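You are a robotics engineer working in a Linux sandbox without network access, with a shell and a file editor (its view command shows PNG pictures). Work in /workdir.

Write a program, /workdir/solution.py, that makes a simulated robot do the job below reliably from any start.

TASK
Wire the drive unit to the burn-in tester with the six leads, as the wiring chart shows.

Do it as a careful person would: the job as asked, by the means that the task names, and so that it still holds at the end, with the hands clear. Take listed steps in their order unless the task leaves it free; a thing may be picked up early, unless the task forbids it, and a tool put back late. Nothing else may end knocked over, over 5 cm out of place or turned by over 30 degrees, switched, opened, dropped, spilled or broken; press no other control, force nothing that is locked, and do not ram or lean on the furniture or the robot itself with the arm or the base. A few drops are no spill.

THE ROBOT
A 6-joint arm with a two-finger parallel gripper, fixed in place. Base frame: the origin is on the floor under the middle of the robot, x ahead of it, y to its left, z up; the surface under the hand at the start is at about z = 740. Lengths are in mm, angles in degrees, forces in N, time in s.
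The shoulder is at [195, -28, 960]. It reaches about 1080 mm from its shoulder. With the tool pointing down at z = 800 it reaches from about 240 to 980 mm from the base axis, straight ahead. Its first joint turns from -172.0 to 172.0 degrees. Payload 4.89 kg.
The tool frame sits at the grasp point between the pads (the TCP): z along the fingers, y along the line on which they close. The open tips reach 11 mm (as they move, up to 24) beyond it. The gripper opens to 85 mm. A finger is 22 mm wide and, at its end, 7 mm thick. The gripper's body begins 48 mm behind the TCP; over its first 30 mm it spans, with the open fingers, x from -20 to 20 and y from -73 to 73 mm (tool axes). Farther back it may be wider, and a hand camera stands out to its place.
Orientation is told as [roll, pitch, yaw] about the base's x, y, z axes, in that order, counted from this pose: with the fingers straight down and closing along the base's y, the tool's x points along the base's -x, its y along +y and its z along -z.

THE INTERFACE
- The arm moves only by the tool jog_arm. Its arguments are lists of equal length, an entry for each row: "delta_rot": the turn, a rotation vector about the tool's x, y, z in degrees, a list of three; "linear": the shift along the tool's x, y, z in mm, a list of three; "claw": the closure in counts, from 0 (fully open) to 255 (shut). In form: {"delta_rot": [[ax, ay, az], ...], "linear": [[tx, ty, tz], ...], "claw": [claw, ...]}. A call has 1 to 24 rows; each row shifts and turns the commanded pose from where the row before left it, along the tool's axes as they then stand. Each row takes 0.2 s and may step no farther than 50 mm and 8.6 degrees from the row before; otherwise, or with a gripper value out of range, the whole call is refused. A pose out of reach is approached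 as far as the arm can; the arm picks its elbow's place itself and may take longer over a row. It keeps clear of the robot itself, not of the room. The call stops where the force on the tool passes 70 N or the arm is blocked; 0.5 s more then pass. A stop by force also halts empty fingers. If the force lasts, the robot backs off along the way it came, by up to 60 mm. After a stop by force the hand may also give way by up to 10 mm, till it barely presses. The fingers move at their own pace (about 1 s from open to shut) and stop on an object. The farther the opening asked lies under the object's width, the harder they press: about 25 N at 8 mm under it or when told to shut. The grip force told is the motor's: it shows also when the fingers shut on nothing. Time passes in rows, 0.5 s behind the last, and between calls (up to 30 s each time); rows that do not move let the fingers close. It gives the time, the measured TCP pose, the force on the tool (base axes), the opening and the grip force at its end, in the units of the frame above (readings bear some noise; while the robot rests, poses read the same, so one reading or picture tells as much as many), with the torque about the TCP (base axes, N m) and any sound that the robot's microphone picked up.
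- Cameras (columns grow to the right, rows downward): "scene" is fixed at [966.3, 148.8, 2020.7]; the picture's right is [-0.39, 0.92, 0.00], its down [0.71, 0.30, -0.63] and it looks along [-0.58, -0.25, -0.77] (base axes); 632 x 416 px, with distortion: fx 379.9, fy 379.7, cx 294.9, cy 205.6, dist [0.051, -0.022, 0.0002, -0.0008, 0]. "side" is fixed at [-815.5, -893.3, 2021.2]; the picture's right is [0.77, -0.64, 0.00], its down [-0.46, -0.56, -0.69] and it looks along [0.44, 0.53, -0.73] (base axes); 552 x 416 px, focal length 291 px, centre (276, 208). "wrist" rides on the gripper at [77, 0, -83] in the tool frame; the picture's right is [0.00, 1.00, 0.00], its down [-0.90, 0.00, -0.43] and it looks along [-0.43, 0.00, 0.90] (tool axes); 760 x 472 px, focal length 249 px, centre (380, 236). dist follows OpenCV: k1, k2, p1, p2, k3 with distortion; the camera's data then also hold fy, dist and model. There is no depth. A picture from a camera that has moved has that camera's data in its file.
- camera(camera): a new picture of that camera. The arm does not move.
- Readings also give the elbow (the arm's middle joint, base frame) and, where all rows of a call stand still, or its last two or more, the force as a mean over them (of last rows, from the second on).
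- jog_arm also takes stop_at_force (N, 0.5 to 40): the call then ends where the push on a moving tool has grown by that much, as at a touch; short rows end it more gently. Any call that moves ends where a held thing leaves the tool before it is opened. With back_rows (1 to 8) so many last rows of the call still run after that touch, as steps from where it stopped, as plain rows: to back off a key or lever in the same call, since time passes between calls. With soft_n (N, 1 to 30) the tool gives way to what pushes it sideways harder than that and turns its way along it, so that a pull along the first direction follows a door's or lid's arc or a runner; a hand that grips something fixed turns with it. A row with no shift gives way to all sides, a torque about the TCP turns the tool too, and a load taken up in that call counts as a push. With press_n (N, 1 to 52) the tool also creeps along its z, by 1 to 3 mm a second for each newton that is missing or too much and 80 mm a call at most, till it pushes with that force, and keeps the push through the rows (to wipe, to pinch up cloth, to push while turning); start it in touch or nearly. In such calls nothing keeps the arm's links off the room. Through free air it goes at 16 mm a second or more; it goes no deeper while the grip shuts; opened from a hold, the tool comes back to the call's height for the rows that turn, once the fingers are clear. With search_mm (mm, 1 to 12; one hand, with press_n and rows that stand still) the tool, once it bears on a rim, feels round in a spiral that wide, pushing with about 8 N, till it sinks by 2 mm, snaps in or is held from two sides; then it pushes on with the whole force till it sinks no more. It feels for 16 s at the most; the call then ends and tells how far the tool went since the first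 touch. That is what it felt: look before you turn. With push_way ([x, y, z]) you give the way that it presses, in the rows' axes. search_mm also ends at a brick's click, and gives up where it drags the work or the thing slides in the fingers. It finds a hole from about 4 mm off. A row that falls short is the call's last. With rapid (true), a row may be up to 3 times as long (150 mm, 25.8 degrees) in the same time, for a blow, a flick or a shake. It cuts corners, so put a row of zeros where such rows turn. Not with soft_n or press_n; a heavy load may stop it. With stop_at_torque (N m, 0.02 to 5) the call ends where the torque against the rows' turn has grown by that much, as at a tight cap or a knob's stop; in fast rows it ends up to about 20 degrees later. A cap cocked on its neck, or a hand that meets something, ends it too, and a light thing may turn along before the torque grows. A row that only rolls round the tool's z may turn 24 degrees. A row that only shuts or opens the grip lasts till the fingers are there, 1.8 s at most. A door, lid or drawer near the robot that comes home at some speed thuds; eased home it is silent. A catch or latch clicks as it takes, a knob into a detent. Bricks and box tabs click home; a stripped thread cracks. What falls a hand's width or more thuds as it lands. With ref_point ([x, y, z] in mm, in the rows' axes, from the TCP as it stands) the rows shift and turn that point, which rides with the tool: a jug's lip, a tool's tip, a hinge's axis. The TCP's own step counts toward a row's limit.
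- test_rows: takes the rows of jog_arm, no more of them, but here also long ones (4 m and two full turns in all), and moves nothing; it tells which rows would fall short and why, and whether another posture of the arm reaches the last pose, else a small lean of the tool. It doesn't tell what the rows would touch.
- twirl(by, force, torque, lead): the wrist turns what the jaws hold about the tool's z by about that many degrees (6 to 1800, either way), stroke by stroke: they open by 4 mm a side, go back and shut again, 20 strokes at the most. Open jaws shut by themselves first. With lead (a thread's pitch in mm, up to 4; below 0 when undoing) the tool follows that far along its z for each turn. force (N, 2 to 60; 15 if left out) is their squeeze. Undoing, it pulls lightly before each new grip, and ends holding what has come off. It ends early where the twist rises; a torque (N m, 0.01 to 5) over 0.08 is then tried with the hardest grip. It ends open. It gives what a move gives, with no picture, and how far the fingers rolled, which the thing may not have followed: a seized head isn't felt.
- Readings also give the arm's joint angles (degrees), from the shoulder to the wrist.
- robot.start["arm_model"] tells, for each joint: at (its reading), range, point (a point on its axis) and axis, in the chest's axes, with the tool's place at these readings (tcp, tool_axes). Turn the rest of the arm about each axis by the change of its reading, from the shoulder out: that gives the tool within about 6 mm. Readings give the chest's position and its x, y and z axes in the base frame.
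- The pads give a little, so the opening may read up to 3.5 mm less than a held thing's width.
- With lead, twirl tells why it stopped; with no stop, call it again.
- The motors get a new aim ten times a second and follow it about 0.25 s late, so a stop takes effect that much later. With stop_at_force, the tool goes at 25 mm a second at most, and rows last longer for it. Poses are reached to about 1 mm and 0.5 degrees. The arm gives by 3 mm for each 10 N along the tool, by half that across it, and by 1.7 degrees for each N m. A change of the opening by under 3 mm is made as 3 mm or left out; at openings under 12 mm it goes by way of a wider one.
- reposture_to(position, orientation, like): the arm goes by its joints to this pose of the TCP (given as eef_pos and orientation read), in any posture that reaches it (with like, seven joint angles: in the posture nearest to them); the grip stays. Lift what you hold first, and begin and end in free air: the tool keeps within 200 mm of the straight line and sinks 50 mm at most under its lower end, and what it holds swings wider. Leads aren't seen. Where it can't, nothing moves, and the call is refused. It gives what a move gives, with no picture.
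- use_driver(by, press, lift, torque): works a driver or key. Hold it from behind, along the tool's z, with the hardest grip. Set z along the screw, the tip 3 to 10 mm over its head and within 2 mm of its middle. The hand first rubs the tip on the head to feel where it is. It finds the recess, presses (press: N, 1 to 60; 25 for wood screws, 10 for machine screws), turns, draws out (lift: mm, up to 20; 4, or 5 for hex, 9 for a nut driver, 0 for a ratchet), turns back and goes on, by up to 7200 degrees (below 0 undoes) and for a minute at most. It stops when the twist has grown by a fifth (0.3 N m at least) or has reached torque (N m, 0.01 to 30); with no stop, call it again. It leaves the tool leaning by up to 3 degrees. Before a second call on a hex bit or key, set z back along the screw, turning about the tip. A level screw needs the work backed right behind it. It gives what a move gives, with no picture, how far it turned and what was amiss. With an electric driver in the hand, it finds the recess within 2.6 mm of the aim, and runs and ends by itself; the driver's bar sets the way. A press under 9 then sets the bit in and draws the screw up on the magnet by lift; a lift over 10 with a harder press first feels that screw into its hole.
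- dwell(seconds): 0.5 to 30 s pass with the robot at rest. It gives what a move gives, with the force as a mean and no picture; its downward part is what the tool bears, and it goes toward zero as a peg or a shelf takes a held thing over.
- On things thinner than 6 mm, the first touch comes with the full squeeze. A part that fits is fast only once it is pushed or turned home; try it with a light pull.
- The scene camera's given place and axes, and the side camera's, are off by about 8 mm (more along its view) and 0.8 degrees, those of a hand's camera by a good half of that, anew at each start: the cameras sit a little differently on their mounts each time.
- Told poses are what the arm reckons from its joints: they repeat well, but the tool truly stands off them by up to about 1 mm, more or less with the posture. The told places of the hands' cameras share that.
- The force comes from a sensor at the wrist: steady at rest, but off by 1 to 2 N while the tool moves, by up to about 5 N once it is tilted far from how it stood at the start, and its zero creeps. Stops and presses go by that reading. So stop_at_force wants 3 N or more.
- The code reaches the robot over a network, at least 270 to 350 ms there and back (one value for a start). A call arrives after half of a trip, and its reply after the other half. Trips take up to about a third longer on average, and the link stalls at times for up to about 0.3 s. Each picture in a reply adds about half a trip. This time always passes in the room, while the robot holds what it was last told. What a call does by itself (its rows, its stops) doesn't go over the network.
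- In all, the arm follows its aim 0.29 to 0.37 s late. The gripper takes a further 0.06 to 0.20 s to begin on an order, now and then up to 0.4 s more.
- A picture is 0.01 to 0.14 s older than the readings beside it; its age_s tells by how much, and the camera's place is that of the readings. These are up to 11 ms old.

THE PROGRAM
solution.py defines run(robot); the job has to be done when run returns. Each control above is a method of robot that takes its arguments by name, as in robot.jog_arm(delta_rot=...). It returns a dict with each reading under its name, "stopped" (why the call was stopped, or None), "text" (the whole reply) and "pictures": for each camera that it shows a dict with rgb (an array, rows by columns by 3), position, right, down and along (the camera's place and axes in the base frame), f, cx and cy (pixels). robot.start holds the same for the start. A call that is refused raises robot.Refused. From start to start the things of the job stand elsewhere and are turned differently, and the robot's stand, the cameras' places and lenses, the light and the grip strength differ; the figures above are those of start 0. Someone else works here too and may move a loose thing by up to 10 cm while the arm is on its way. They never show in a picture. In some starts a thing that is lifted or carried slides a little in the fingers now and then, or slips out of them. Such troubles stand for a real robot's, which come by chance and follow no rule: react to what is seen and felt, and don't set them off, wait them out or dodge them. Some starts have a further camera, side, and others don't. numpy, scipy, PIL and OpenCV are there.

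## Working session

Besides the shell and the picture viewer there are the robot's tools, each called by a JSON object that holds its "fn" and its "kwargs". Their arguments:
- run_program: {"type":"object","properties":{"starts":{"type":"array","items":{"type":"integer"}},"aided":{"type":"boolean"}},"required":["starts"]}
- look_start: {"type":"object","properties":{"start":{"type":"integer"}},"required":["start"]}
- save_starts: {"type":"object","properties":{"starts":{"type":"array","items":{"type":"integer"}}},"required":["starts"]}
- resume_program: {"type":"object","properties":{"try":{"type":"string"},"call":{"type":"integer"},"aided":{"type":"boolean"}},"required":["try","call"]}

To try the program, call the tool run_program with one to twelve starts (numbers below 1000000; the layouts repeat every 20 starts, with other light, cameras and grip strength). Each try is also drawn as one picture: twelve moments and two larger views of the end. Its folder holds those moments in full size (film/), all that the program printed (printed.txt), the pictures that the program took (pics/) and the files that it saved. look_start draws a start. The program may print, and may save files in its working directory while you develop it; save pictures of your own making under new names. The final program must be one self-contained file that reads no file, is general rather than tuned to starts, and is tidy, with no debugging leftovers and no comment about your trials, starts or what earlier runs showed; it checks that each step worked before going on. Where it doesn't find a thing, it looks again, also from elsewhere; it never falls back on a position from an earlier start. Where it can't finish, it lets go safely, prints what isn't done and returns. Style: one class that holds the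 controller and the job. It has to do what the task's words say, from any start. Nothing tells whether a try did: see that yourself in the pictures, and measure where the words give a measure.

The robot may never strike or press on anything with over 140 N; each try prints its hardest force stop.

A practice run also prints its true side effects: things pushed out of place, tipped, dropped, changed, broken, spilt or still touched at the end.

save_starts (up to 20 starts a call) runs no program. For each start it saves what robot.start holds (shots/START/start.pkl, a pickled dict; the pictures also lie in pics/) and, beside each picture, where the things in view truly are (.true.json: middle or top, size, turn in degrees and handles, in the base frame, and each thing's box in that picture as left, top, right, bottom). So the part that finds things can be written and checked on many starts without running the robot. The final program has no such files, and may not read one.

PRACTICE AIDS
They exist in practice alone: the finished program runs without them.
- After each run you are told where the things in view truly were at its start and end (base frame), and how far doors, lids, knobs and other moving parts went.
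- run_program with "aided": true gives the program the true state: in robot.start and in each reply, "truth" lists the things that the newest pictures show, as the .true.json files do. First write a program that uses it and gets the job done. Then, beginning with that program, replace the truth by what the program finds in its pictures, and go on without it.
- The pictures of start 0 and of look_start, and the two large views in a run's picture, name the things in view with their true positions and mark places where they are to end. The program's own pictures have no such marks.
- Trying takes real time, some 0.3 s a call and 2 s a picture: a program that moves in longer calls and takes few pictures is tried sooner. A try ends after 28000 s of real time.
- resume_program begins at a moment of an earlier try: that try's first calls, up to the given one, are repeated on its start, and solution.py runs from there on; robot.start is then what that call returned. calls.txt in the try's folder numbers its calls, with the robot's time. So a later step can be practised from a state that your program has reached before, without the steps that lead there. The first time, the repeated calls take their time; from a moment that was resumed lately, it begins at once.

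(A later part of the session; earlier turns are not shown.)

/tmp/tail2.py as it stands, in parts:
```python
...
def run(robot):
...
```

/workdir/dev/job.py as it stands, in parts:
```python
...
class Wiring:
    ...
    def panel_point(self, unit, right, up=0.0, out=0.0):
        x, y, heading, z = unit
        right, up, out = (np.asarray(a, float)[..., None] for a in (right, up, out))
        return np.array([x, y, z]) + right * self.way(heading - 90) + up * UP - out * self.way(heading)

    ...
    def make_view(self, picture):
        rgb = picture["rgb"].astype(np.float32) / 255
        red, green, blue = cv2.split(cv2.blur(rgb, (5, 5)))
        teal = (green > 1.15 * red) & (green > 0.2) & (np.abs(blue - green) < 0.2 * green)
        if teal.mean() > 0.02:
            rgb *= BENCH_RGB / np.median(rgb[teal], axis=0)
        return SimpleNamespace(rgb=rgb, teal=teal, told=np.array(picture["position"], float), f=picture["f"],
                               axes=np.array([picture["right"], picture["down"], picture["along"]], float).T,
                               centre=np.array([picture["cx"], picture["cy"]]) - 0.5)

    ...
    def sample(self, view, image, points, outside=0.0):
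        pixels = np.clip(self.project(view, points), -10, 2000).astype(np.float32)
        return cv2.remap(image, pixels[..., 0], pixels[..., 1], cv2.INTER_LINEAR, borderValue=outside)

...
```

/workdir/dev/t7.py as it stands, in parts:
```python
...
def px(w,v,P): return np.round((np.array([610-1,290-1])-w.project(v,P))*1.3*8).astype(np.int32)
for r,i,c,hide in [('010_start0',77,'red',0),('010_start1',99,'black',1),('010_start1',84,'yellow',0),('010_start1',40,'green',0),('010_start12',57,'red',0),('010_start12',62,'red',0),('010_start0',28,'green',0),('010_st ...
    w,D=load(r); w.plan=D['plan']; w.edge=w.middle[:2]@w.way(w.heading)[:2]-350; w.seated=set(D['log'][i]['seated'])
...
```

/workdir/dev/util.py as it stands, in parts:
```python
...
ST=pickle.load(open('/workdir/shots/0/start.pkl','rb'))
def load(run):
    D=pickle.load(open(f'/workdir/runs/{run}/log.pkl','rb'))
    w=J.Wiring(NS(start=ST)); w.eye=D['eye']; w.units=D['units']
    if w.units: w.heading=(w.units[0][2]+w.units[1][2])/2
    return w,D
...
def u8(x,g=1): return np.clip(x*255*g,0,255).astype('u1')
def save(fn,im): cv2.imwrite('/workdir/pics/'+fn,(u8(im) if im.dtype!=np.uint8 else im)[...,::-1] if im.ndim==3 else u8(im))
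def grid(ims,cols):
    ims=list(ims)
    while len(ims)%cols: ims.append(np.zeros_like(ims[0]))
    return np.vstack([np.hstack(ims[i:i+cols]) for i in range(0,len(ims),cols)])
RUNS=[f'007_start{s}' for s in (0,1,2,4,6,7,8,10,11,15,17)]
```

```bash
cd /workdir/dev; cp job.py job_012.py; python3 brief.py 012_start105 012_start109 012_start113 012_start114
```

```text
== 012_start105

30s p9 c19 black1 h18 s0.75/0.71 g12.3 st12.3 push16.4+
65s p15 c37 black0 h65 s0.78/0.85 g11.5 st11.5 push10.7- WIGGLE [True True] -0.42 WIGGLE [True True] 0.00 [black0 gap 7.2] HOME black 0 6.5 7.2 True 11.5
131s p24 c73 red0 h14 s0.86/0.92 g12.3 st12.3 push16.0+
164s p30 c91 red1 h-66 s0.84/0.91 g12.0 st12.0 push16.0+
198s p36 c109 green1 h1 s0.83/0.90 g14.0 st14.0 push11.8+
231s p42 c127 green0 h-16 s0.75/0.89 g14.0 st14.0 push11.7+
263s p48 c145 blue0 h-3 s0.65/0.63 cr151 DRAW 1.80 PINCH 3.10 drawn 3.10
302s p54 c164 blue0 h-10 s0.79/0.77 cr25 pre(0.85,7,-0.7)
321s p59 c176 blue0 h-10 s0.79/0.77 cr25 pre(0.85,7,0.3)
340s p64 c188 blue0 h-11 s0.80/0.78 cr20 DRAW 1.12 PINCH 3.10 drawn 3.10
376s p70 c206 blue0 h1 s0.81/0.85 cr17 g12.3 st12.3N push13.2+
413s p78 c228 white0 h-1 s0.74/0.72/0.59 cr248 DRAW 3.86 PINCH 2.80 drawn 2.80
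453s p84 c247 white0 h-32 s0.76/0.77/0.77 cr232 DRAW 3.85 PINCH 2.80 drawn 2.80
495s p90 c266 white1 h-46 s0.76/0.79 cr287 DRAW 19.4 dn11.1
523s p96 c282 white1 h-46 s0.76/0.80 cr296 DRAW 33.9 dn10.9
549s p102 c298 white1 h-47 s0.77/0.81 cr274 DRAW 33.0 dn11.0
576s p108 c314 yellow1 h-2 s0.57/0.74 cr123 DRAW 2.63 PINCH 3.10 drawn 3.10
614s p114 c333 yellow1 h32 s0.80/0.91 cr15 g12.3 st12.3N push16.6+
649s p120 c351 yellow0 h77 s0.82/0.88 cr58 DRAW 11.1 PINCH 2.80 drawn 2.80
698s p126 c371 yellow0 h53 s0.83/0.84 cr145 DRAW 1.67 PINCH 3.10 drawn 3.10
734s p132 c389 yellow0 h70 s0.88/0.92 g12.3 st12.3 push17.1+
768s p138 c407 blue1 h-79 s0.84/0.90 g12.3 st12.3 push15.5+
802s p144 c425 white0 h-37 s0.83/0.88/0.84 cr241 DRAW 2.80 PINCH 3.10 drawn 3.10
841s p150 c444 white1 h-33 s0.89/0.91 cr168 DRAW 2.35 PINCH 2.80 drawn 2.80
877s p156 c463 white1 h-2 s0.90/0.92 g14.0 st14.0 push12.2+
908s p162 c481 white0 h-11 s0.80/0.82 cr2 g14.0 st14.0N push12.9+
== 012_start109

33s p9 c19 green1 h-32 s0.81/0.89 g13.9 st13.9 push11.5+
66s p15 c37 green0 h-1 s0.78/0.88 g13.9 st13.9 push11.1+
98s p21 c55 yellow1 h11 s0.85/0.91 cr116 DRAW 10.4 PINCH 2.90 drawn 2.90
138s p27 c73 black1 h2 s0.65/0.66 g12.5 st12.5 push15.8+
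173s p33 c91 black0 h64 s0.73/0.81 g11.6 st11.6 push15.6+
209s p39 c109 yellow1 h22 s0.82/0.89 cr113 DRAW 14.4 dn0.9 PINCH 2.30 drawn 2.30
256s p45 c129 red0 h1 s0.80/0.80 cr90 DRAW 3.37 PINCH 2.90 drawn 2.90
295s p51 c148 red0 h-11 s0.75/0.77 cr131 DRAW 5.4 PINCH 2.90 drawn 2.90
334s p57 c167 red0 h29 s0.68/0.72 cr162 DRAW 14.5 PINCH 2.90 drawn 2.90
380s p63 c187 yellow1 h-180 s0.87/0.87 cr82 NOFIT DRAW 10.3 PINCH 1.70 drawn SHORT 1.70 [green1 gap 4.50] HOME green 1 3.75 3.63 True 13.9
444s p70 c214 red1 h35 s0.84/0.92 NOFIT DRAW 3.63 PINCH 3.20 drawn SHORT 3.20 [black1 gap 2.75] HOME black 1 2.00 2.60 True 12.5
501s p77 c241 red0 h71 s0.87/0.90 g11.9 st11.6 push15.8+
536s p83 c259 red1 h-11 s0.83/0.65 cr6 pre(0.85,7,-1.6) [black1 gap 2.50] HOME black 1 1.75 1.00 True 12.5 [black1 gap 1.75]
573s p89 c279 red1 h-12 s0.84/0.64 cr11 pre(0.87,7,-0.4) [black1 gap 2.50] HOME black 1 1.75 1.00 True 11.9 [black1 gap 2.25]
608s p95 c299 red1 h-12 s0.84/0.64 cr14 DRAW 5.1 PINCH 2.90 drawn 2.90
648s p101 c318 red1 h-43 s0.83/0.92 g12.5 st12.5 push16.0+
680s p107 c336 yellow1 h130 s0.85/0.88 cr85 NOFIT DRAW 5.3 PINCH 2.30 drawn 2.30
719s p113 c355 yellow1 h67 s0.86/0.91 g11.6 st11.6N push16.1+
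755s p119 c373 yellow0 h65 s0.82/0.86 cr160 DRAW 4.17 PINCH 3.20 drawn 3.20
798s p125 c392 yellow0 h144 s0.00/ cr104 NOFIT DRAW 26.8 PINCH 2.00 drawn 2.00
837s p131 c411 yellow0 h96 s0.87/0.92 g11.9 st12.5 push15.5+
872s p137 c429 blue0 h3 s0.60/0.72/0.63 cr326 DRAW 3.03 PINCH 2.30 drawn 2.30
912s p143 c448 blue0 h11 s0.82/0.89 g11.9 st11.9 push16.0+
946s p149 c466 blue1 h-130 s0.83/0.88 cr93 NOFIT DRAW 7.5 PINCH 3.20 drawn 3.20
984s p155 c485 blue1 h-113 s0.83/0.89 g11.3 st11.6N push1.1- SEARCH 6.6 False 11.6 [4.87 -4.52 3.14] WIGGLE [True True] -0.14 [blue1 gap 17.8] HOME blue 1 17.0 -0.39 False 0.00 [blue1 gap 17.8]
1048s p164 c518 blue1 h-28 s0.81/0.88 g11.6 st11.6 push0.6- SEARCH 6.0 False 11.6 [4.00 -4.49 5.8] WIGGLE [True True] -0.00
1102s p172 c544 blue1 h-34 s0.80/0.88 NOFIT DRAW 25.3 PINCH 2.00 drawn 2.00
1145s p178 c564 blue1 h-69 s0.81/0.88 cr250 DRAW 13.4 PINCH 2.30 drawn 2.30
1194s p184 c584 white1 h173 s0.65/0.90 cr22 NOFIT DRAW 4.55 PINCH 2.90 drawn 2.90
1235s p190 c603 white1 h121 s0.86/0.90 pre(0.86,4,-2.7) g13.9 st13.9 push11.4+
1271s p196 c621 white0 h-147 s0.61/0.91 NOFIT DRAW 3.99 PINCH 2.90 drawn 2.90 [blue0 gap 1.75] HOME blue 0 1.00 0.79 True 11.6
1326s p203 c648 white0 h-124 s0.46/0.92 NOFIT DRAW 4.94 PINCH 2.30 drawn 2.30
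1365s p209 c667 white0 h-110 s0.88/0.92 g13.9 st13.9 push12.6+
1401s p215 c685 blue1 h146 s0.84/0.89 NOFIT DRAW 27.9 dn5.3 [white0 gap 1.75] HOME white 0 1.00 0.29 True 13.9
1443s p222 c709 blue1 h149 s0.84/0.89 NOFIT DRAW 32.3 PINCH 2.00 drawn SHORT 2.00 [blue0 gap 2.50] HOME blue 0 1.75 2.39 True 11.6 [white1 gap 1.75] HOME white 1 1.00 -0.79 True 13.9
1510s p230 c743 blue1 h135 s0.79/0.85 cr156 NOFIT DRAW 21.9 dn1.7
1540s p236 c759 blue1 h134 s0.82/0.87 cr157 NOFIT DRAW 26.9 dn6.9
1566s p242 c775 blue1 h140 s0.82/0.86 cr91 NOFIT DRAW 31.7 PINCH 0.00 [yellow0 gap 1.75] [green0 gap 1.75] [white0 gap 1.75] HOME yellow 0 1.00 1.08 True 11.9 HOME green 0 1.00 1.07 True 13.9 HOME white 0 1.00 0.44 True 13.9
1636s p249 c812 blue1 h139 s0.82/0.86 cr91 NOFIT DRAW 38.8 dn7.2 [white0 gap 1.75] HOME white 0 1.00 -0.70 True 13.9
1678s p256 c836 blue1 h134 s0.82/0.87 cr100 NOFIT DRAW 45.4 dn7.6
1707s p262 c852 blue1 h136 s0.83/0.89 cr79 NOFIT DRAW 36.8 PINCH 3.20 drawn SHORT 3.20 [blue0 gap 2.75] HOME blue 0 2.00 2.64 True 11.6 [yellow0 gap 1.75] [white0 gap 1.75]
1760s p269 c878 blue1 h122 s0.83/0.89 cr81 pre(0.87,2,-2.9) g11.6 st11.6NF4 push15.9+ [white0 gap 3.75] HOME white 0 3.00 2.44 True 13.9 [yellow0 gap 1.75] [red1 gap 1.75] [white1 gap 2.25] HOME red 1 1.00 -1.06 True 11.6 HOME white 1 1.50 0.70 True 13.9 [red1 gap 2.00] [blue1 gap 1.75]
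== 012_start113

28s p9 c19 green1 h-18 s0.82/0.89 g14.0 st14.0 push8.0- WIGGLE [True True] -0.28 WIGGLE [True True] -0.00 [green1 gap 5.5] HOME green 1 4.75 12.6 True 14.0
88s p18 c55 green0 h38 s0.83/0.90 g14.0 st14.0 push12.1+
119s p24 c73 yellow1 h-4 s0.80/0.91 g12.4 st12.4 push16.8+
152s p30 c91 yellow0 h65 s0.84/0.91 g12.4 st12.0 push16.8+
184s p36 c109 red0 h-7 s0.85/0.91 g12.4 st12.4 push17.3+
215s p42 c127 red1 h-54 s0.84/0.90 g12.4 st12.4 push16.3+
247s p48 c145 black1 h6 s0.61/0.66 pre(0.78,0,0.6) g12.4 st12.4 push17.3+
279s p54 c163 black0 h48 s0.77/0.71 cr184 DRAW 5.2 PINCH 3.20 drawn 3.20
323s p60 c183 black0 h91 s0.85/0.85 g12.4 st12.4 push16.0+
356s p66 c201 blue0 h1 s0.71/0.80 cr132 DRAW 1.48 PINCH 3.60 drawn 3.60
389s p72 c219 blue0 h7 s0.83/0.90 g12.4 st12.4N push16.5+
420s p78 c237 blue1 h-25 s0.52/0.60 cr143 DRAW 1.59 PINCH 3.60 drawn 3.60
456s p84 c255 blue1 h23 s0.80/0.90 g12.4 st12.4N push17.1+
487s p90 c273 white0 h-102 s0.77/0.82/0.79 cr198 DRAW 11.5 PINCH 2.80 drawn 2.80
536s p96 c293 white1 h-57 s0.88/0.91 cr112 DRAW 3.17 PINCH 3.20 drawn 3.20
574s p102 c312 green1 h-71 s0.65/0.68 cr170 NOFIT DRAW 18.8 dn2.1
600s p108 c328 green1 h-68 s0.69/0.69 cr128 NOFIT DRAW 19.0 PINCH 2.40 drawn SHORT 2.40
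634s p114 c346 green1 h-44 s0.79/0.89 g14.0 STOP stopped in row 7: the held thing left the tool; the commanded pose is  st0.00
663s p121 c364 green1 h-50 s0.79/0.88 g14.0 st14.0 push0.9- SEARCH 6.0 False 14.0 [4.47 -4.07 1.39] WIGGLE [True True] 0.07 [green1 gap 7.5] HOME green 1 6.8 14.2 True 14.0
725s p130 c398 green0 h3 s0.74/0.89 g14.0 st14.0 push12.4+
753s p136 c416 white1 h-35 s0.86/0.88/0.85 cr205 DRAW 1.78 PINCH 3.60 drawn 3.60
788s p142 c434 white1 h-1 s0.88/0.91/0.90 cr4 g14.0 st14.0 push13.4+
819s p148 c452 white0 h83 s0.89/0.92 g14.0 st14.0 push12.8+
== 012_start114

30s p9 c19 green1 h-14 s0.82/0.88 g14.0 st14.0 push7.5- WIGGLE [True True] 0.07 WIGGLE [True True] 0.00 [green1 gap 6.0] HOME green 1 5.2 5.9 True 14.0
91s p18 c55 green0 h52 s0.82/0.89 g14.0 st14.0 push11.5+
124s p24 c73 black1 h7 s0.78/0.72 g12.4 st12.4 push16.1+
156s p30 c91 black0 h50 s0.80/0.80 g11.6 st11.6 push16.4+
188s p36 c109 red0 h25 s0.84/0.90 g12.4 st12.0N push16.8+
220s p42 c127 red1 h-3 s0.85/0.89 g11.6 st11.6 push16.6+
250s p48 c145 blue0 h-70 s0.69/0.78/0.66 cr195 DRAW 14.6 PINCH 3.20 drawn 3.20
293s p54 c165 white0 h-88 s0.73/0.76 cr140 DRAW 3.07 PINCH 3.20 drawn 3.20
334s p60 c184 blue1 h-26 s0.72/0.73/0.66 cr180 DRAW 5.1 PINCH 2.80 drawn SHORT 2.80 [black0 gap 4.00] HOME black 0 3.25 2.02 True 11.2 [black0 gap 4.00]
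388s p67 c211 black0 h26 s0.00/ cr547 NOFIT DRAW 27.9 PINCH 2.80 drawn SHORT 2.80
420s p73 c229 blue1 h-37 s0.82/0.87 cr231 DRAW 2.53 PINCH 2.80 drawn 2.80
458s p79 c248 blue0 h-46 s0.82/0.87 g12.4 st12.4 push18.3+
495s p87 c270 blue1 h-41 s0.74/0.79 cr66 DRAW 1.12 PINCH 3.20 drawn 3.20
529s p93 c288 white0 h-52 s0.88/0.90 cr67 DRAW 2.88 dn1.6
556s p99 c304 white0 h-53 s0.88/0.91 cr42 DRAW 5.7 PINCH 2.80 drawn 2.80
599s p105 c324 yellow1 h29 s0.79/0.72 cr25 DRAW 14.5 PINCH 2.40 drawn 2.40
641s p111 c344 white0 h59 s0.88/0.89 cr20 pre(0.78,7,-1.2)
661s p116 c356 white0 h59 s0.88/0.90 cr22 pre(0.80,7,-1.7)
681s p121 c368 yellow1 h-49 s0.83/0.84 cr122 DRAW 3.91 PINCH 2.80 drawn 2.80
721s p127 c387 yellow1 h-37 s0.82/0.90 g12.4 st12.4 push17.0+
755s p133 c405 yellow0 h75 s0.80/0.86 cr75 DRAW 12.6 PINCH 2.40 drawn 2.40
804s p139 c425 yellow0 h86 s0.86/0.88 cr210 DRAW 1.43 PINCH 2.80 drawn 2.80
841s p145 c443 yellow0 h43 s0.87/0.91 g12.4 st11.6 push15.2+
874s p151 c461 blue1 h-119 s0.46/0.89 pre(0.86,-0,-1.1) g12.4 st12.4 push17.9+
907s p157 c479 white0 h52 s0.81/0.84 DRAW 1.28 dn3.4
934s p163 c495 white0 h52 s0.80/0.84 pre(0.82,-4,-1.4)
952s p168 c507 white0 h52 s0.81/0.84 DRAW 1.77 PINCH 2.80 drawn 2.80
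986s p174 c525 white0 h59 s0.86/0.90 g14.0 st14.0N push-0.1- SEARCH 7.4 False 14.0 [6.1 -4.41 1.31] WIGGLE [True True] -0.14 [white0 gap 5.0] HOME white 0 4.25 4.84 True 14.0
1045s p183 c559 white1 h-64 s0.88/0.92 g14.0 st14.0 push13.7+
```

```bash
cd /workdir/dev && cat > ends.py <<'E'
# ends.py run... : last two inspection views, rectified
from util import *
ims=[]
for r in sys.argv[1:]:
    w,D=load(r); row=[]
    for k in (0,1):
        c=w.panel_point(w.units[k],0,0,5)
        L=[L for L in D['log'] if np.linalg.norm(np.array(L['pic']['position'])-np.r_[c[:2],975])<8][-1]
        v=w.make_view(L['pic'])
        R,O=np.meshgrid(np.arange(-112,112,.5),np.arange(-8,62,.5))
        im=u8(w.sample(v,v.rgb,w.panel_point(w.units[k],R,0,O)),1.1).copy()
        im[int((28+8)/.5),::4]=(255,0,255)
        if k==0: cv2.putText(im,r,(3,135),0,.45,(0,0,0),1)
        ims.append(im)
save('t2.png',grid(ims,4))
E
python3 ends.py 012_start105 012_start109 012_start113 012_start114
cat > seq.py <<'E'
# seq.py run lo hi : ortho views of the overview pictures
from util import *
r=sys.argv[1]; w,D=load(r)
ims=[]
lo=int(sys.argv[2]) if len(sys.argv)>2 else 0
hi=int(sys.argv[3]) if len(sys.argv)>3 else 9999
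for i,L in enumerate(D['log']):
    if i>7 and lo<=i<=hi and L['pic']['position'][2]>1070:
        v=w.make_view(L['pic'])
        R,O=np.meshgrid(np.arange(-390,390,1.6),np.arange(-10,330,1.6))
        im=u8(w.sample(v,v.rgb,w.panel_point(w.middle,R,-34,O)),1.1).copy()
        cv2.putText(im,f"p{i} {L['t']:.0f}s",(5,200),0,.5,(0,0,0),1); ims.append(im)
save('seq.png',grid(ims[:32],4))
E
python3 seq.py 012_start109 0 222
```

```text
(no output)
```

View /workdir/pics/t2.png

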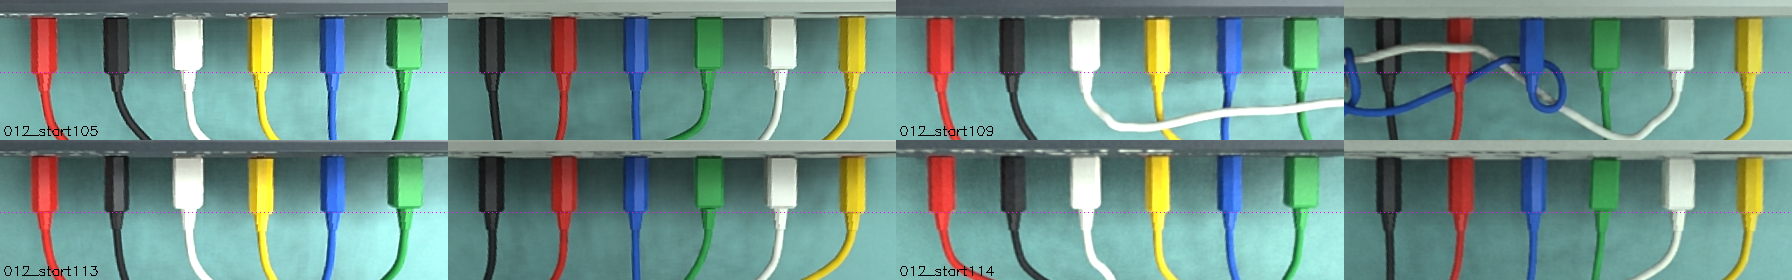

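View /workdir/pics/seq.png

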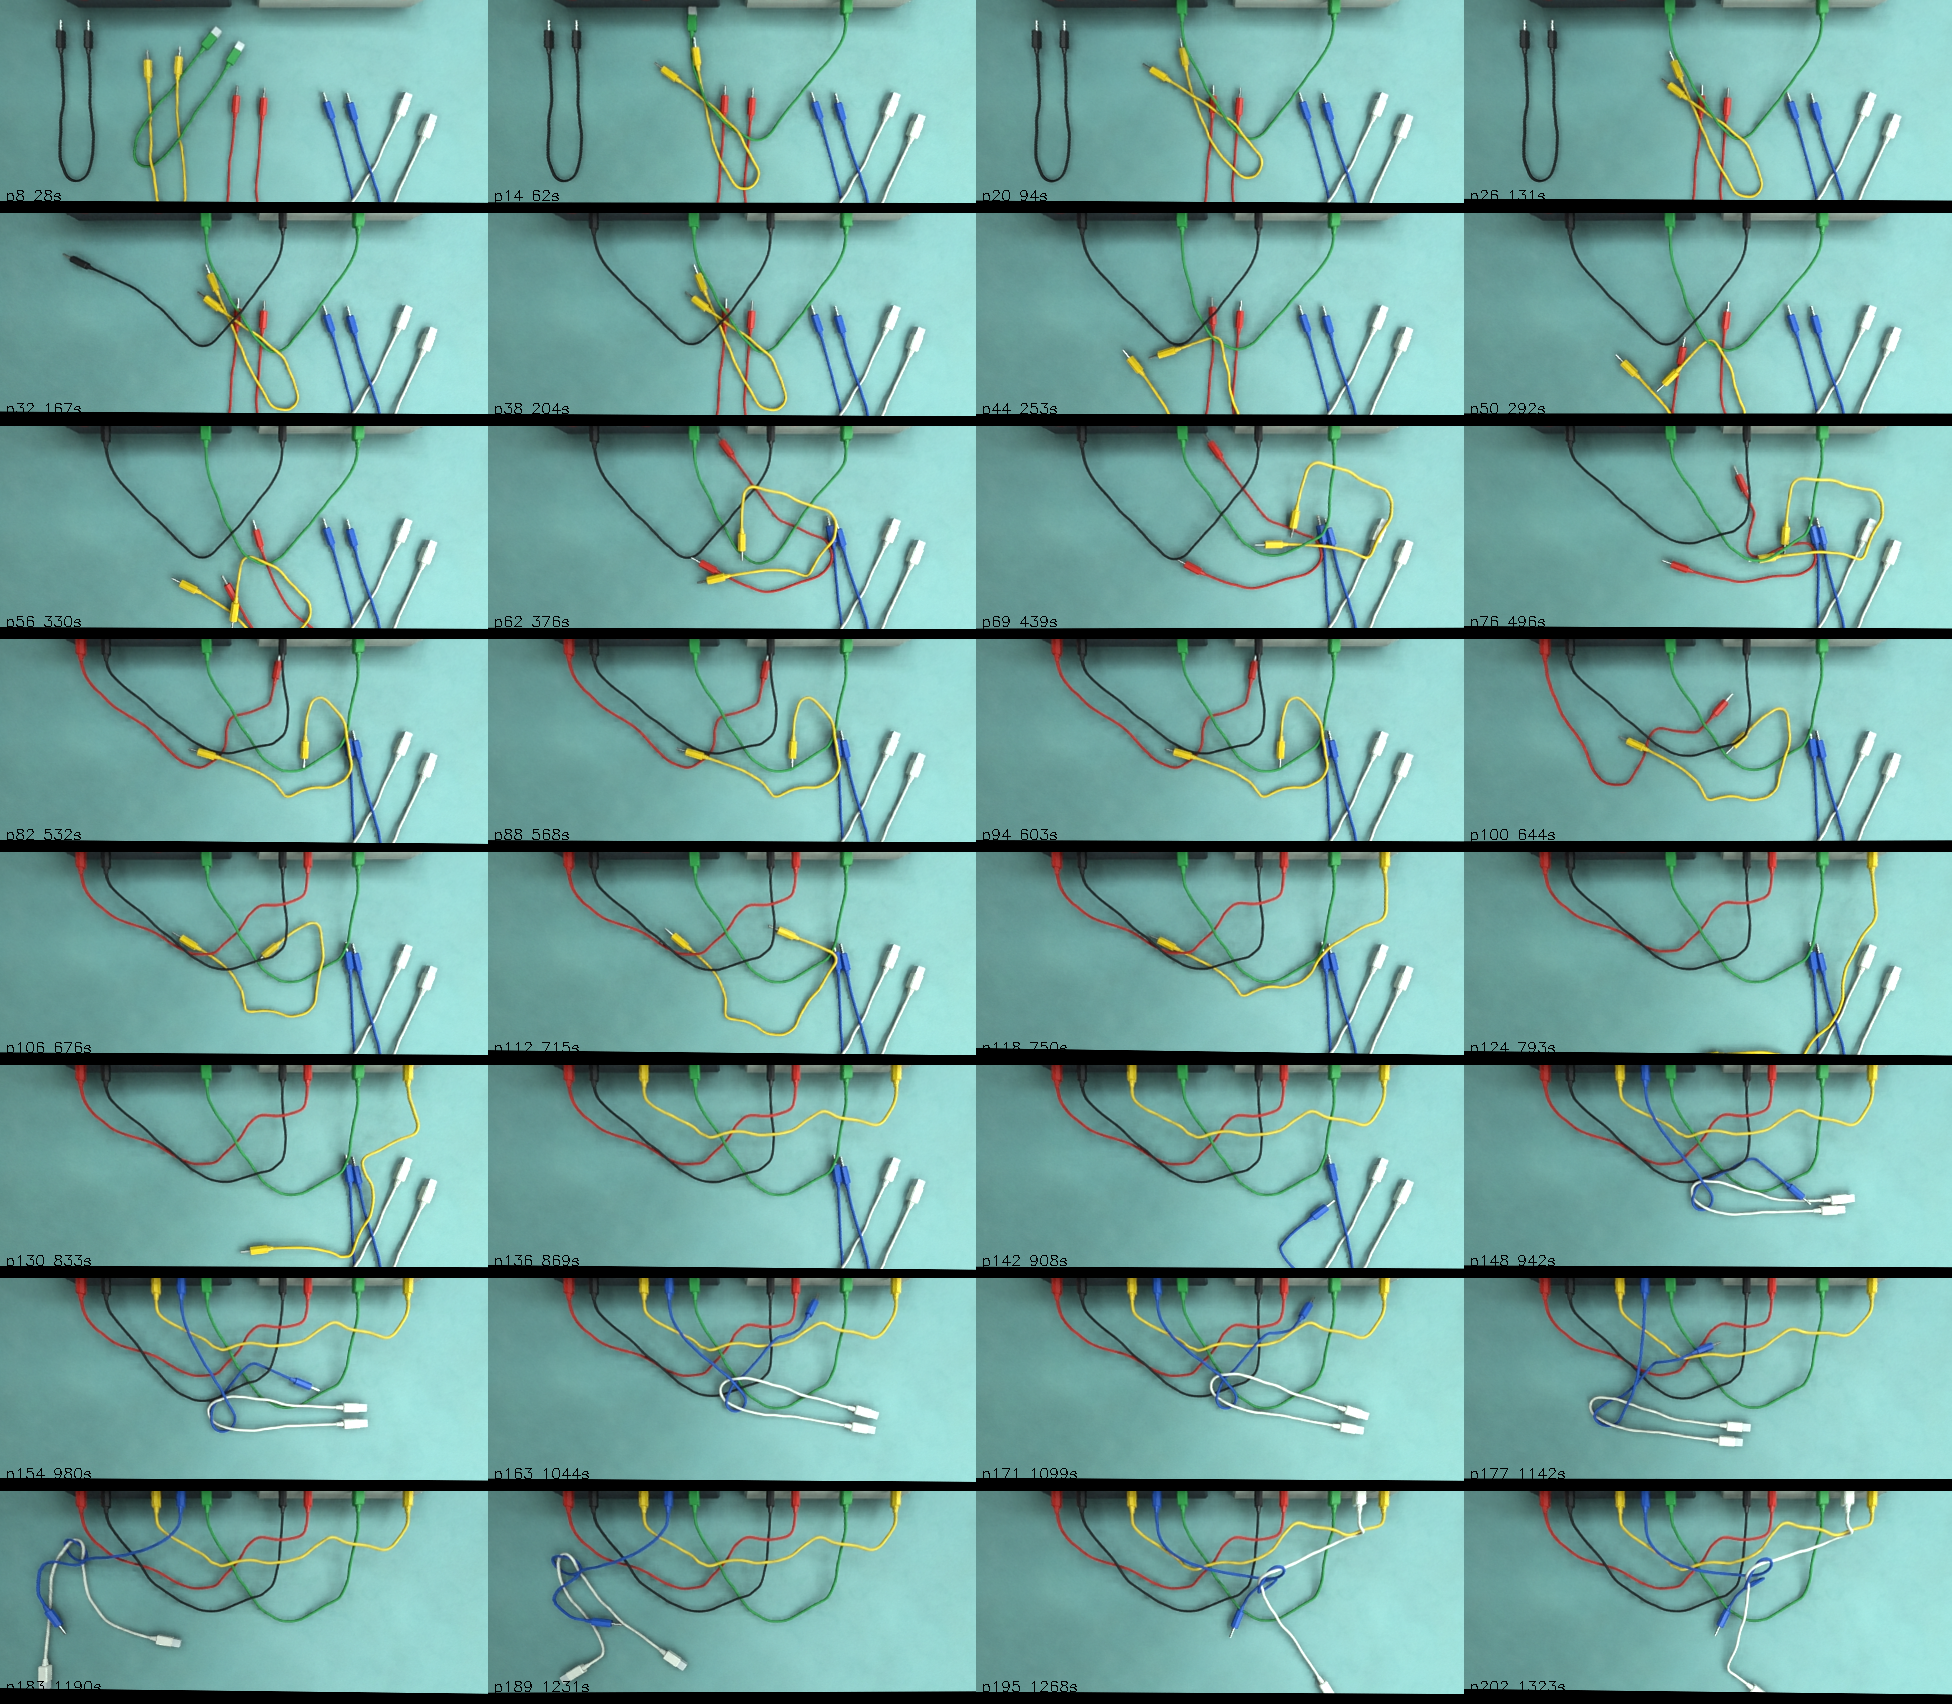

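```bash
cd /workdir/dev && cat > t8.py <<'E'
from util import *
ims=[]
for r,i in [(r,7) for r in RUNS]+[('010_start12',8)]+[(f'012_start{s}',8) for s in (105,109,113,114)]:
    w,D=load(r); v=w.make_view(D['log'][i]['pic'])
    R,O=np.meshgrid(np.arange(-450,450,1.85),np.arange(0,380,1.85))
    im=u8(w.sample(v,v.rgb,w.panel_point(w.middle,R,-34,O)),1.1).copy()
    cv2.putText(im,r[4:],(5,15),0,.5,(0,0,0),1); ims.append(im)
save('seq.png',grid(ims,4))
E
python3 t8.py
```

```text
(no output)
```

View /workdir/pics/seq.png

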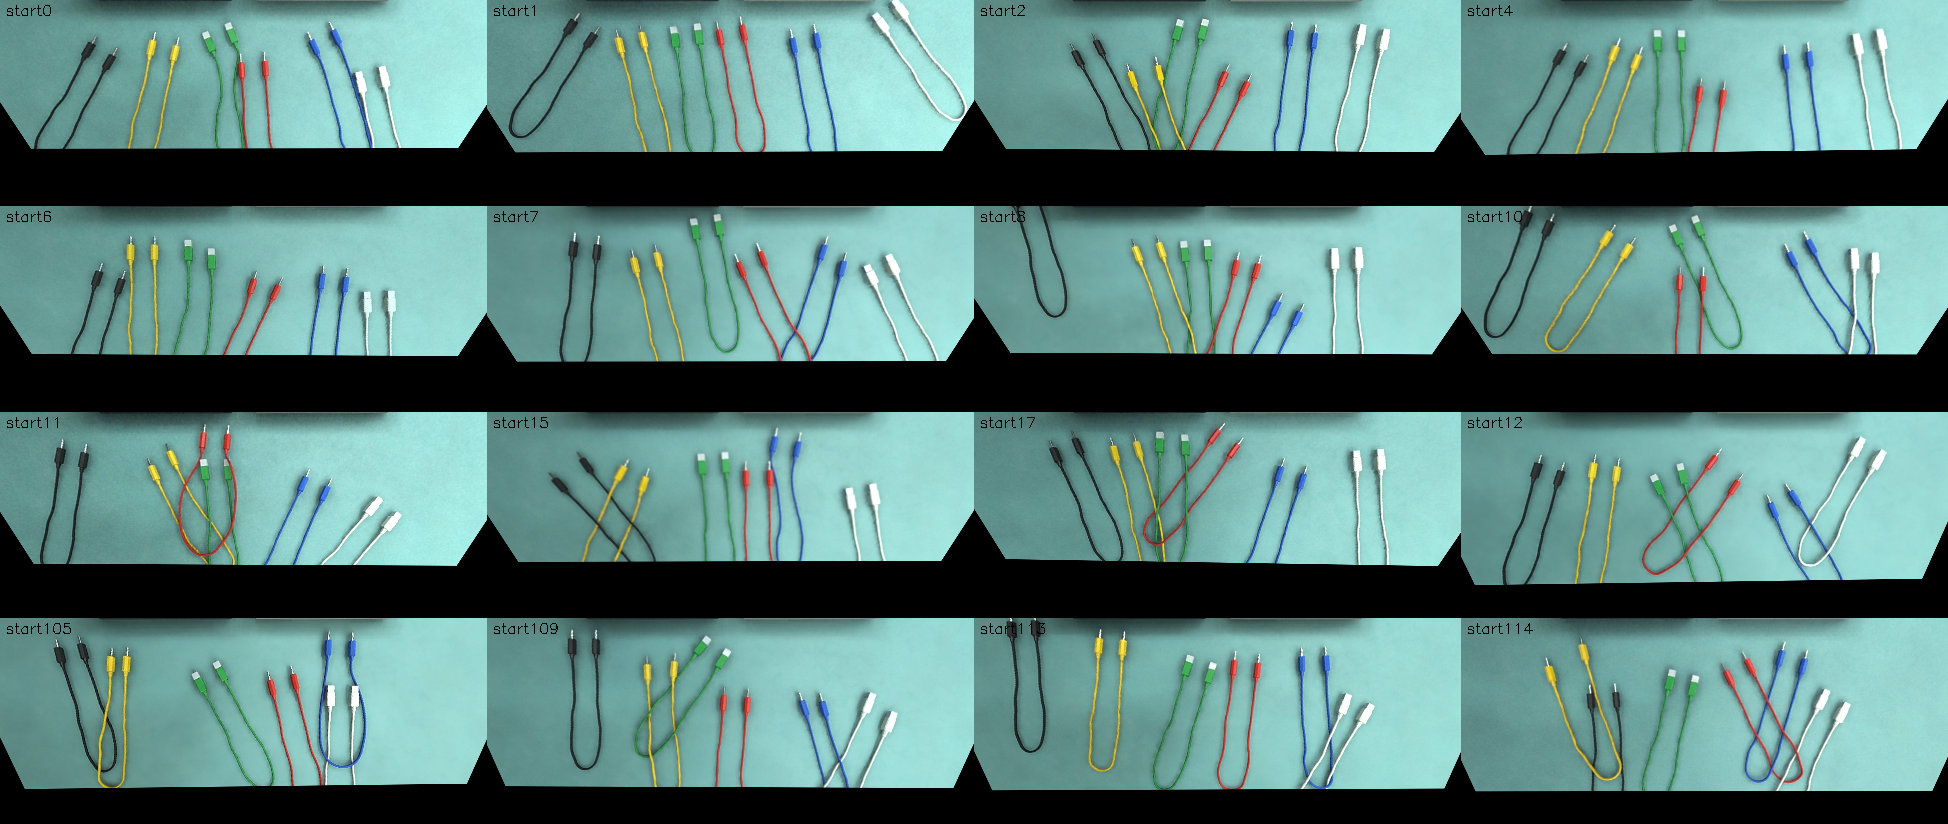

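```bash
cd /workdir/dev && cat > t8.py <<'E'
from util import *
ims=[]
for r,i,x,o in [('012_start109',9,-130,200),('012_start109',137,215,290),('012_start105',9,-260,230),('012_start105',48,200,230),('012_start114',8,110,230),('012_start114',25,-230,230),('012_start113',66,200,230),('010_start12',9,-30,200),('010_start12',27,200,220),('007_start11',7,-60,200),('007_start17',7,-80,200),('007_start15',7,-240,200)]:
    w,D=load(r); v=w.make_view(D['log'][i]['pic'])
    R,O=np.meshgrid(x+np.arange(-90,90,.4),o+np.arange(-90,90,.4))
    im=u8(w.sample(v,v.rgb,w.panel_point(w.middle,R,-34,O)),1.1).copy()
    cv2.putText(im,r[4:],(5,15),0,.5,(0,0,0),1); ims.append(im)
save('seq.png',grid(ims,4))
E
python3 t8.py
```

```text
(no output)
```

View /workdir/pics/seq.png

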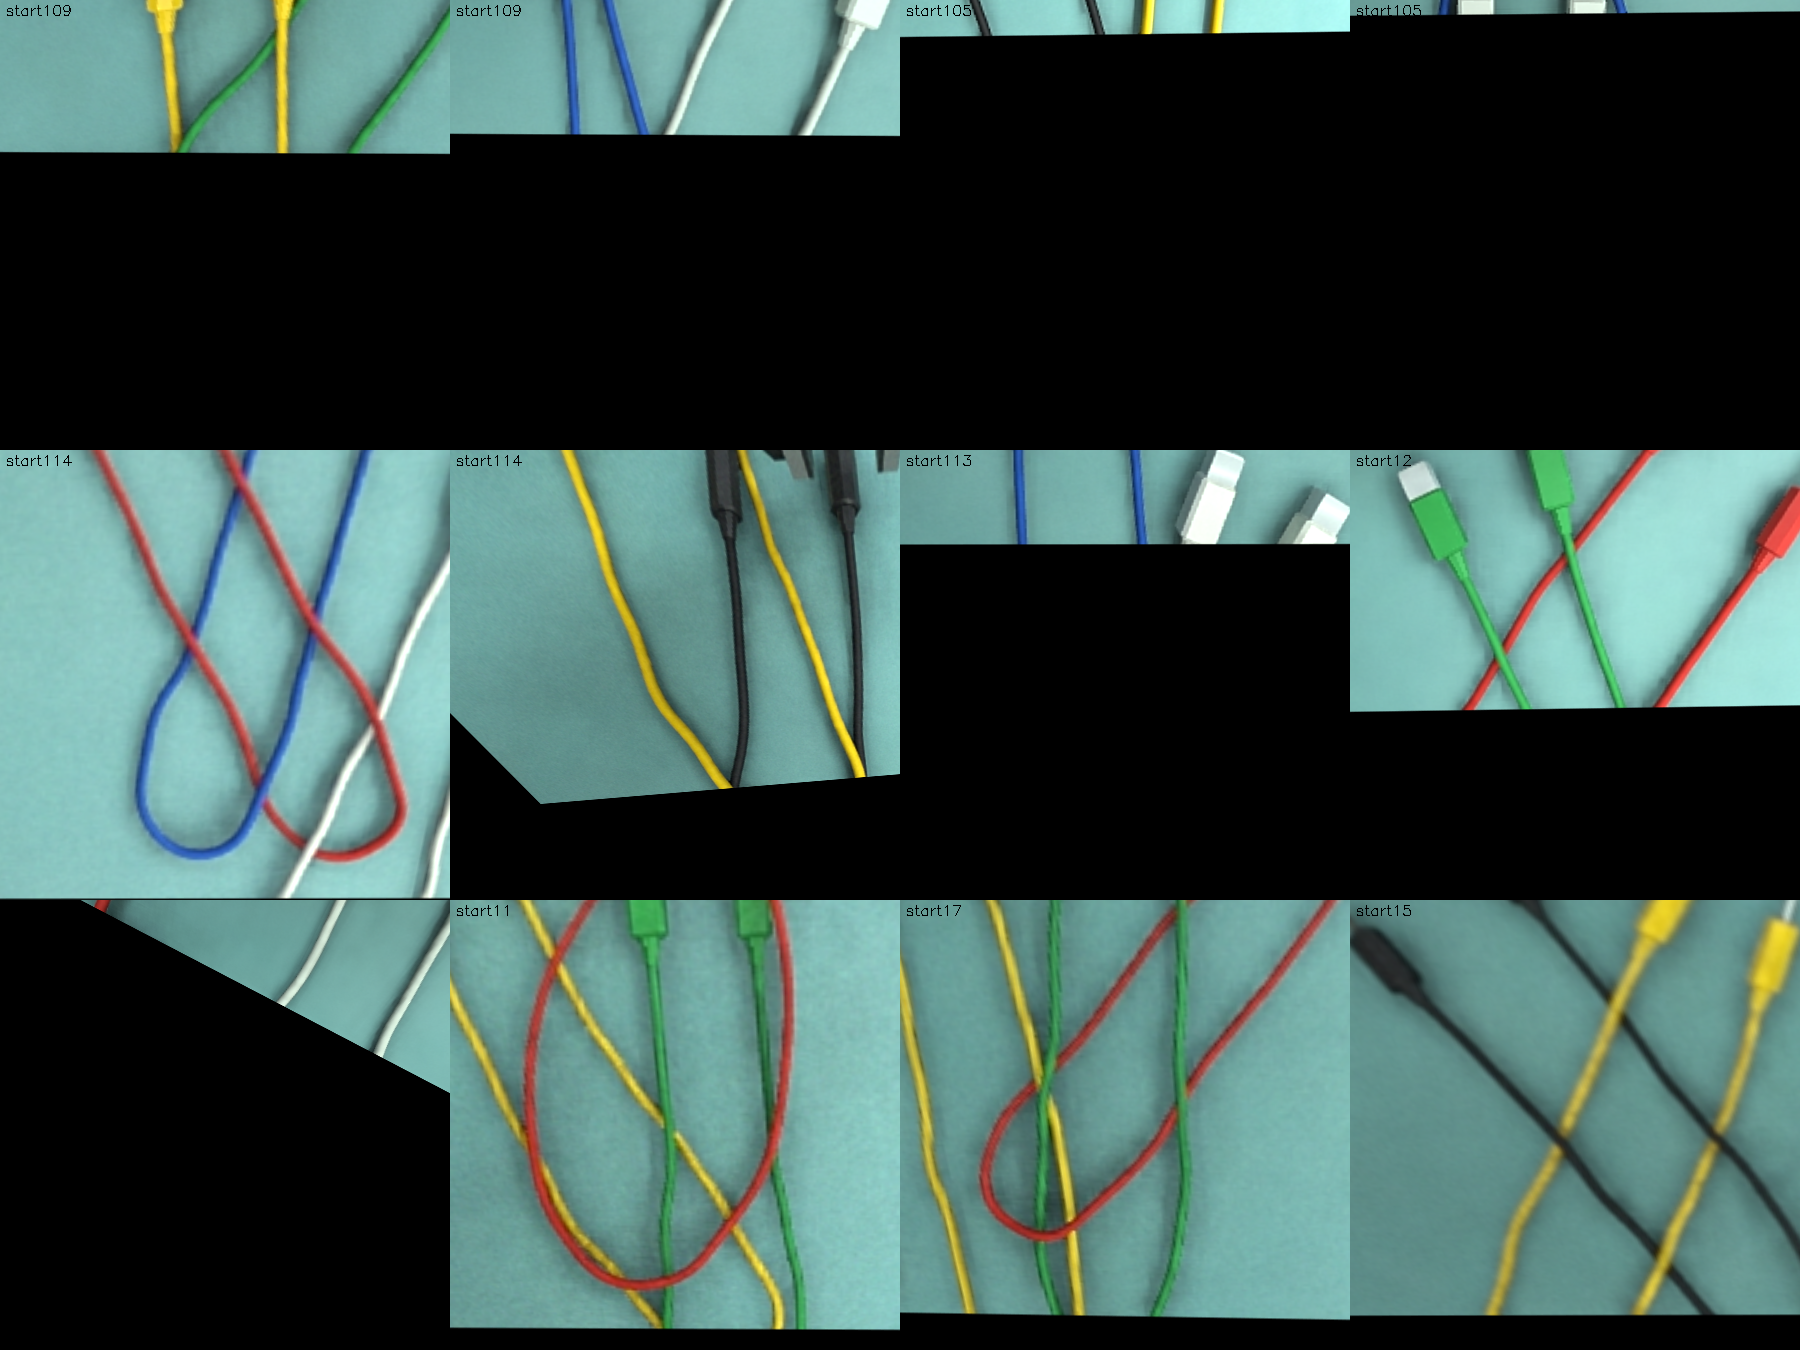

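```bash
cd /workdir/dev
python3 - <<'E'
from util import *
m=ST['arm_model']
for k,v in m.items(): print(k,np.array(v).round(2).tolist())
print(ST['joint angles'])
E
grep -n "reposture\|falls short\|fell short" ../runs/012_start109/calls.txt | head -3; sed -n 20,24p ../runs/012_start109/calls.txt | cut -c1-250; grep "push\|search\|front\|stage\|grip\|pre " ../runs/012_start109/notes.txt | awk '$1+0>980 && $1+0<1100'
```

```text
at [-101.52, 13.65, 0.0, 84.97, 98.63, 90.01, -101.52]
range [[-170.0, 170.0], [-95.0, 112.0], [0.0, 0.0], [2.0, 164.0], [-66.0, 273.0], [-170.0, 170.0], [-175.0, 175.0]]
point [[60.0, 0.0, 0.0], [195.2, -27.6, 0.0], [195.2, -27.6, 0.0], [46.8, -99.7, 413.0], [-30.6, -479.5, 354.3], [93.9, -504.8, 354.3], [73.9, -602.8, 254.3]]
axis [[0.0, 0.0, 1.0], [0.98, -0.2, 0.0], [0.0, 0.0, 0.0], [0.98, -0.2, 0.0], [-0.98, 0.2, 0.0], [0.2, 0.98, -0.0], [-0.0, -0.0, -1.0]]
20 36.7 s jog_arm
21 37.1 s camera
22 38.8 s jog_arm
23 41.7 s jog_arm
24 43.8 s jog_arm
989s p156 c487 pre 0.88 3.00 0.50 0.00
996s p157 c491 grip 11.3 [0.26 0.80 1.06]
1002s p158 c493 stage 11.6 [0.70 0.90 -0.40] True
1004s p159 c495 front 11.6 [0.10 1.00 0.40] [0.96 -0.81 -0.01]
1009s p159 c497 push 1.12 False 11.6 [-0.10 2.30 -0.80]
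1015s p159 c498 search 6.6 False 11.6 [4.87 -4.52 3.14]
1051s p165 c520 pre 0.87 4.49 0.49 -2.00
1058s p166 c524 grip 11.6 [0.02 0.65 1.01]
1062s p167 c526 stage 11.6 [1.10 0.40 0.00] False
1064s p168 c528 front 11.6 [0.50 0.70 0.50] [0.15 -0.35 0.05]
1069s p168 c530 push 0.55 False 11.6 [-1.70 2.30 1.00]
1081s p168 c531 search 6.0 False 11.6 [4.00 -4.49 5.8]Traceback (most recent call last):
  File "<stdin>", line 3, in <module>
numpy._core._exceptions._UFuncOutputCastingError: Cannot cast ufunc 'multiply' output from dtype('float64') to dtype('bool') with casting rule 'same_kind'
```

```bash
cd /workdir/dev && cat > hand2.py <<'E'
# hand2.py run:idx,idx ...
from util import *
ims=[]
for a in sys.argv[1:]:
    r,ii=a.split(':'); w,D=load(r)
    for i in map(int,ii.split(',')):
        v=w.make_view(D['log'][i]['pic'])
        im=u8(v.rgb[235:350,345:415][::-1,::-1],1.15)
        im=cv2.resize(im,None,fx=2.2,fy=2.2,interpolation=cv2.INTER_CUBIC)
        im[::22,:6]=(255,255,0)
        cv2.putText(im,f"{r[9:]} p{i}",(3,14),0,.5,(255,255,0),1); ims.append(im)
save('t1.png',grid(ims,12))
E
python3 hand2.py 012_start109:145,146,147,157,158,159,166,167,168,11,12,13 012_start113:11,12,13,20,21,22,123,124,125 012_start105:17,18,19 012_start114:11,12,13,20,21,22,176,177,178,185,186,187
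```

```text
(no output)
```

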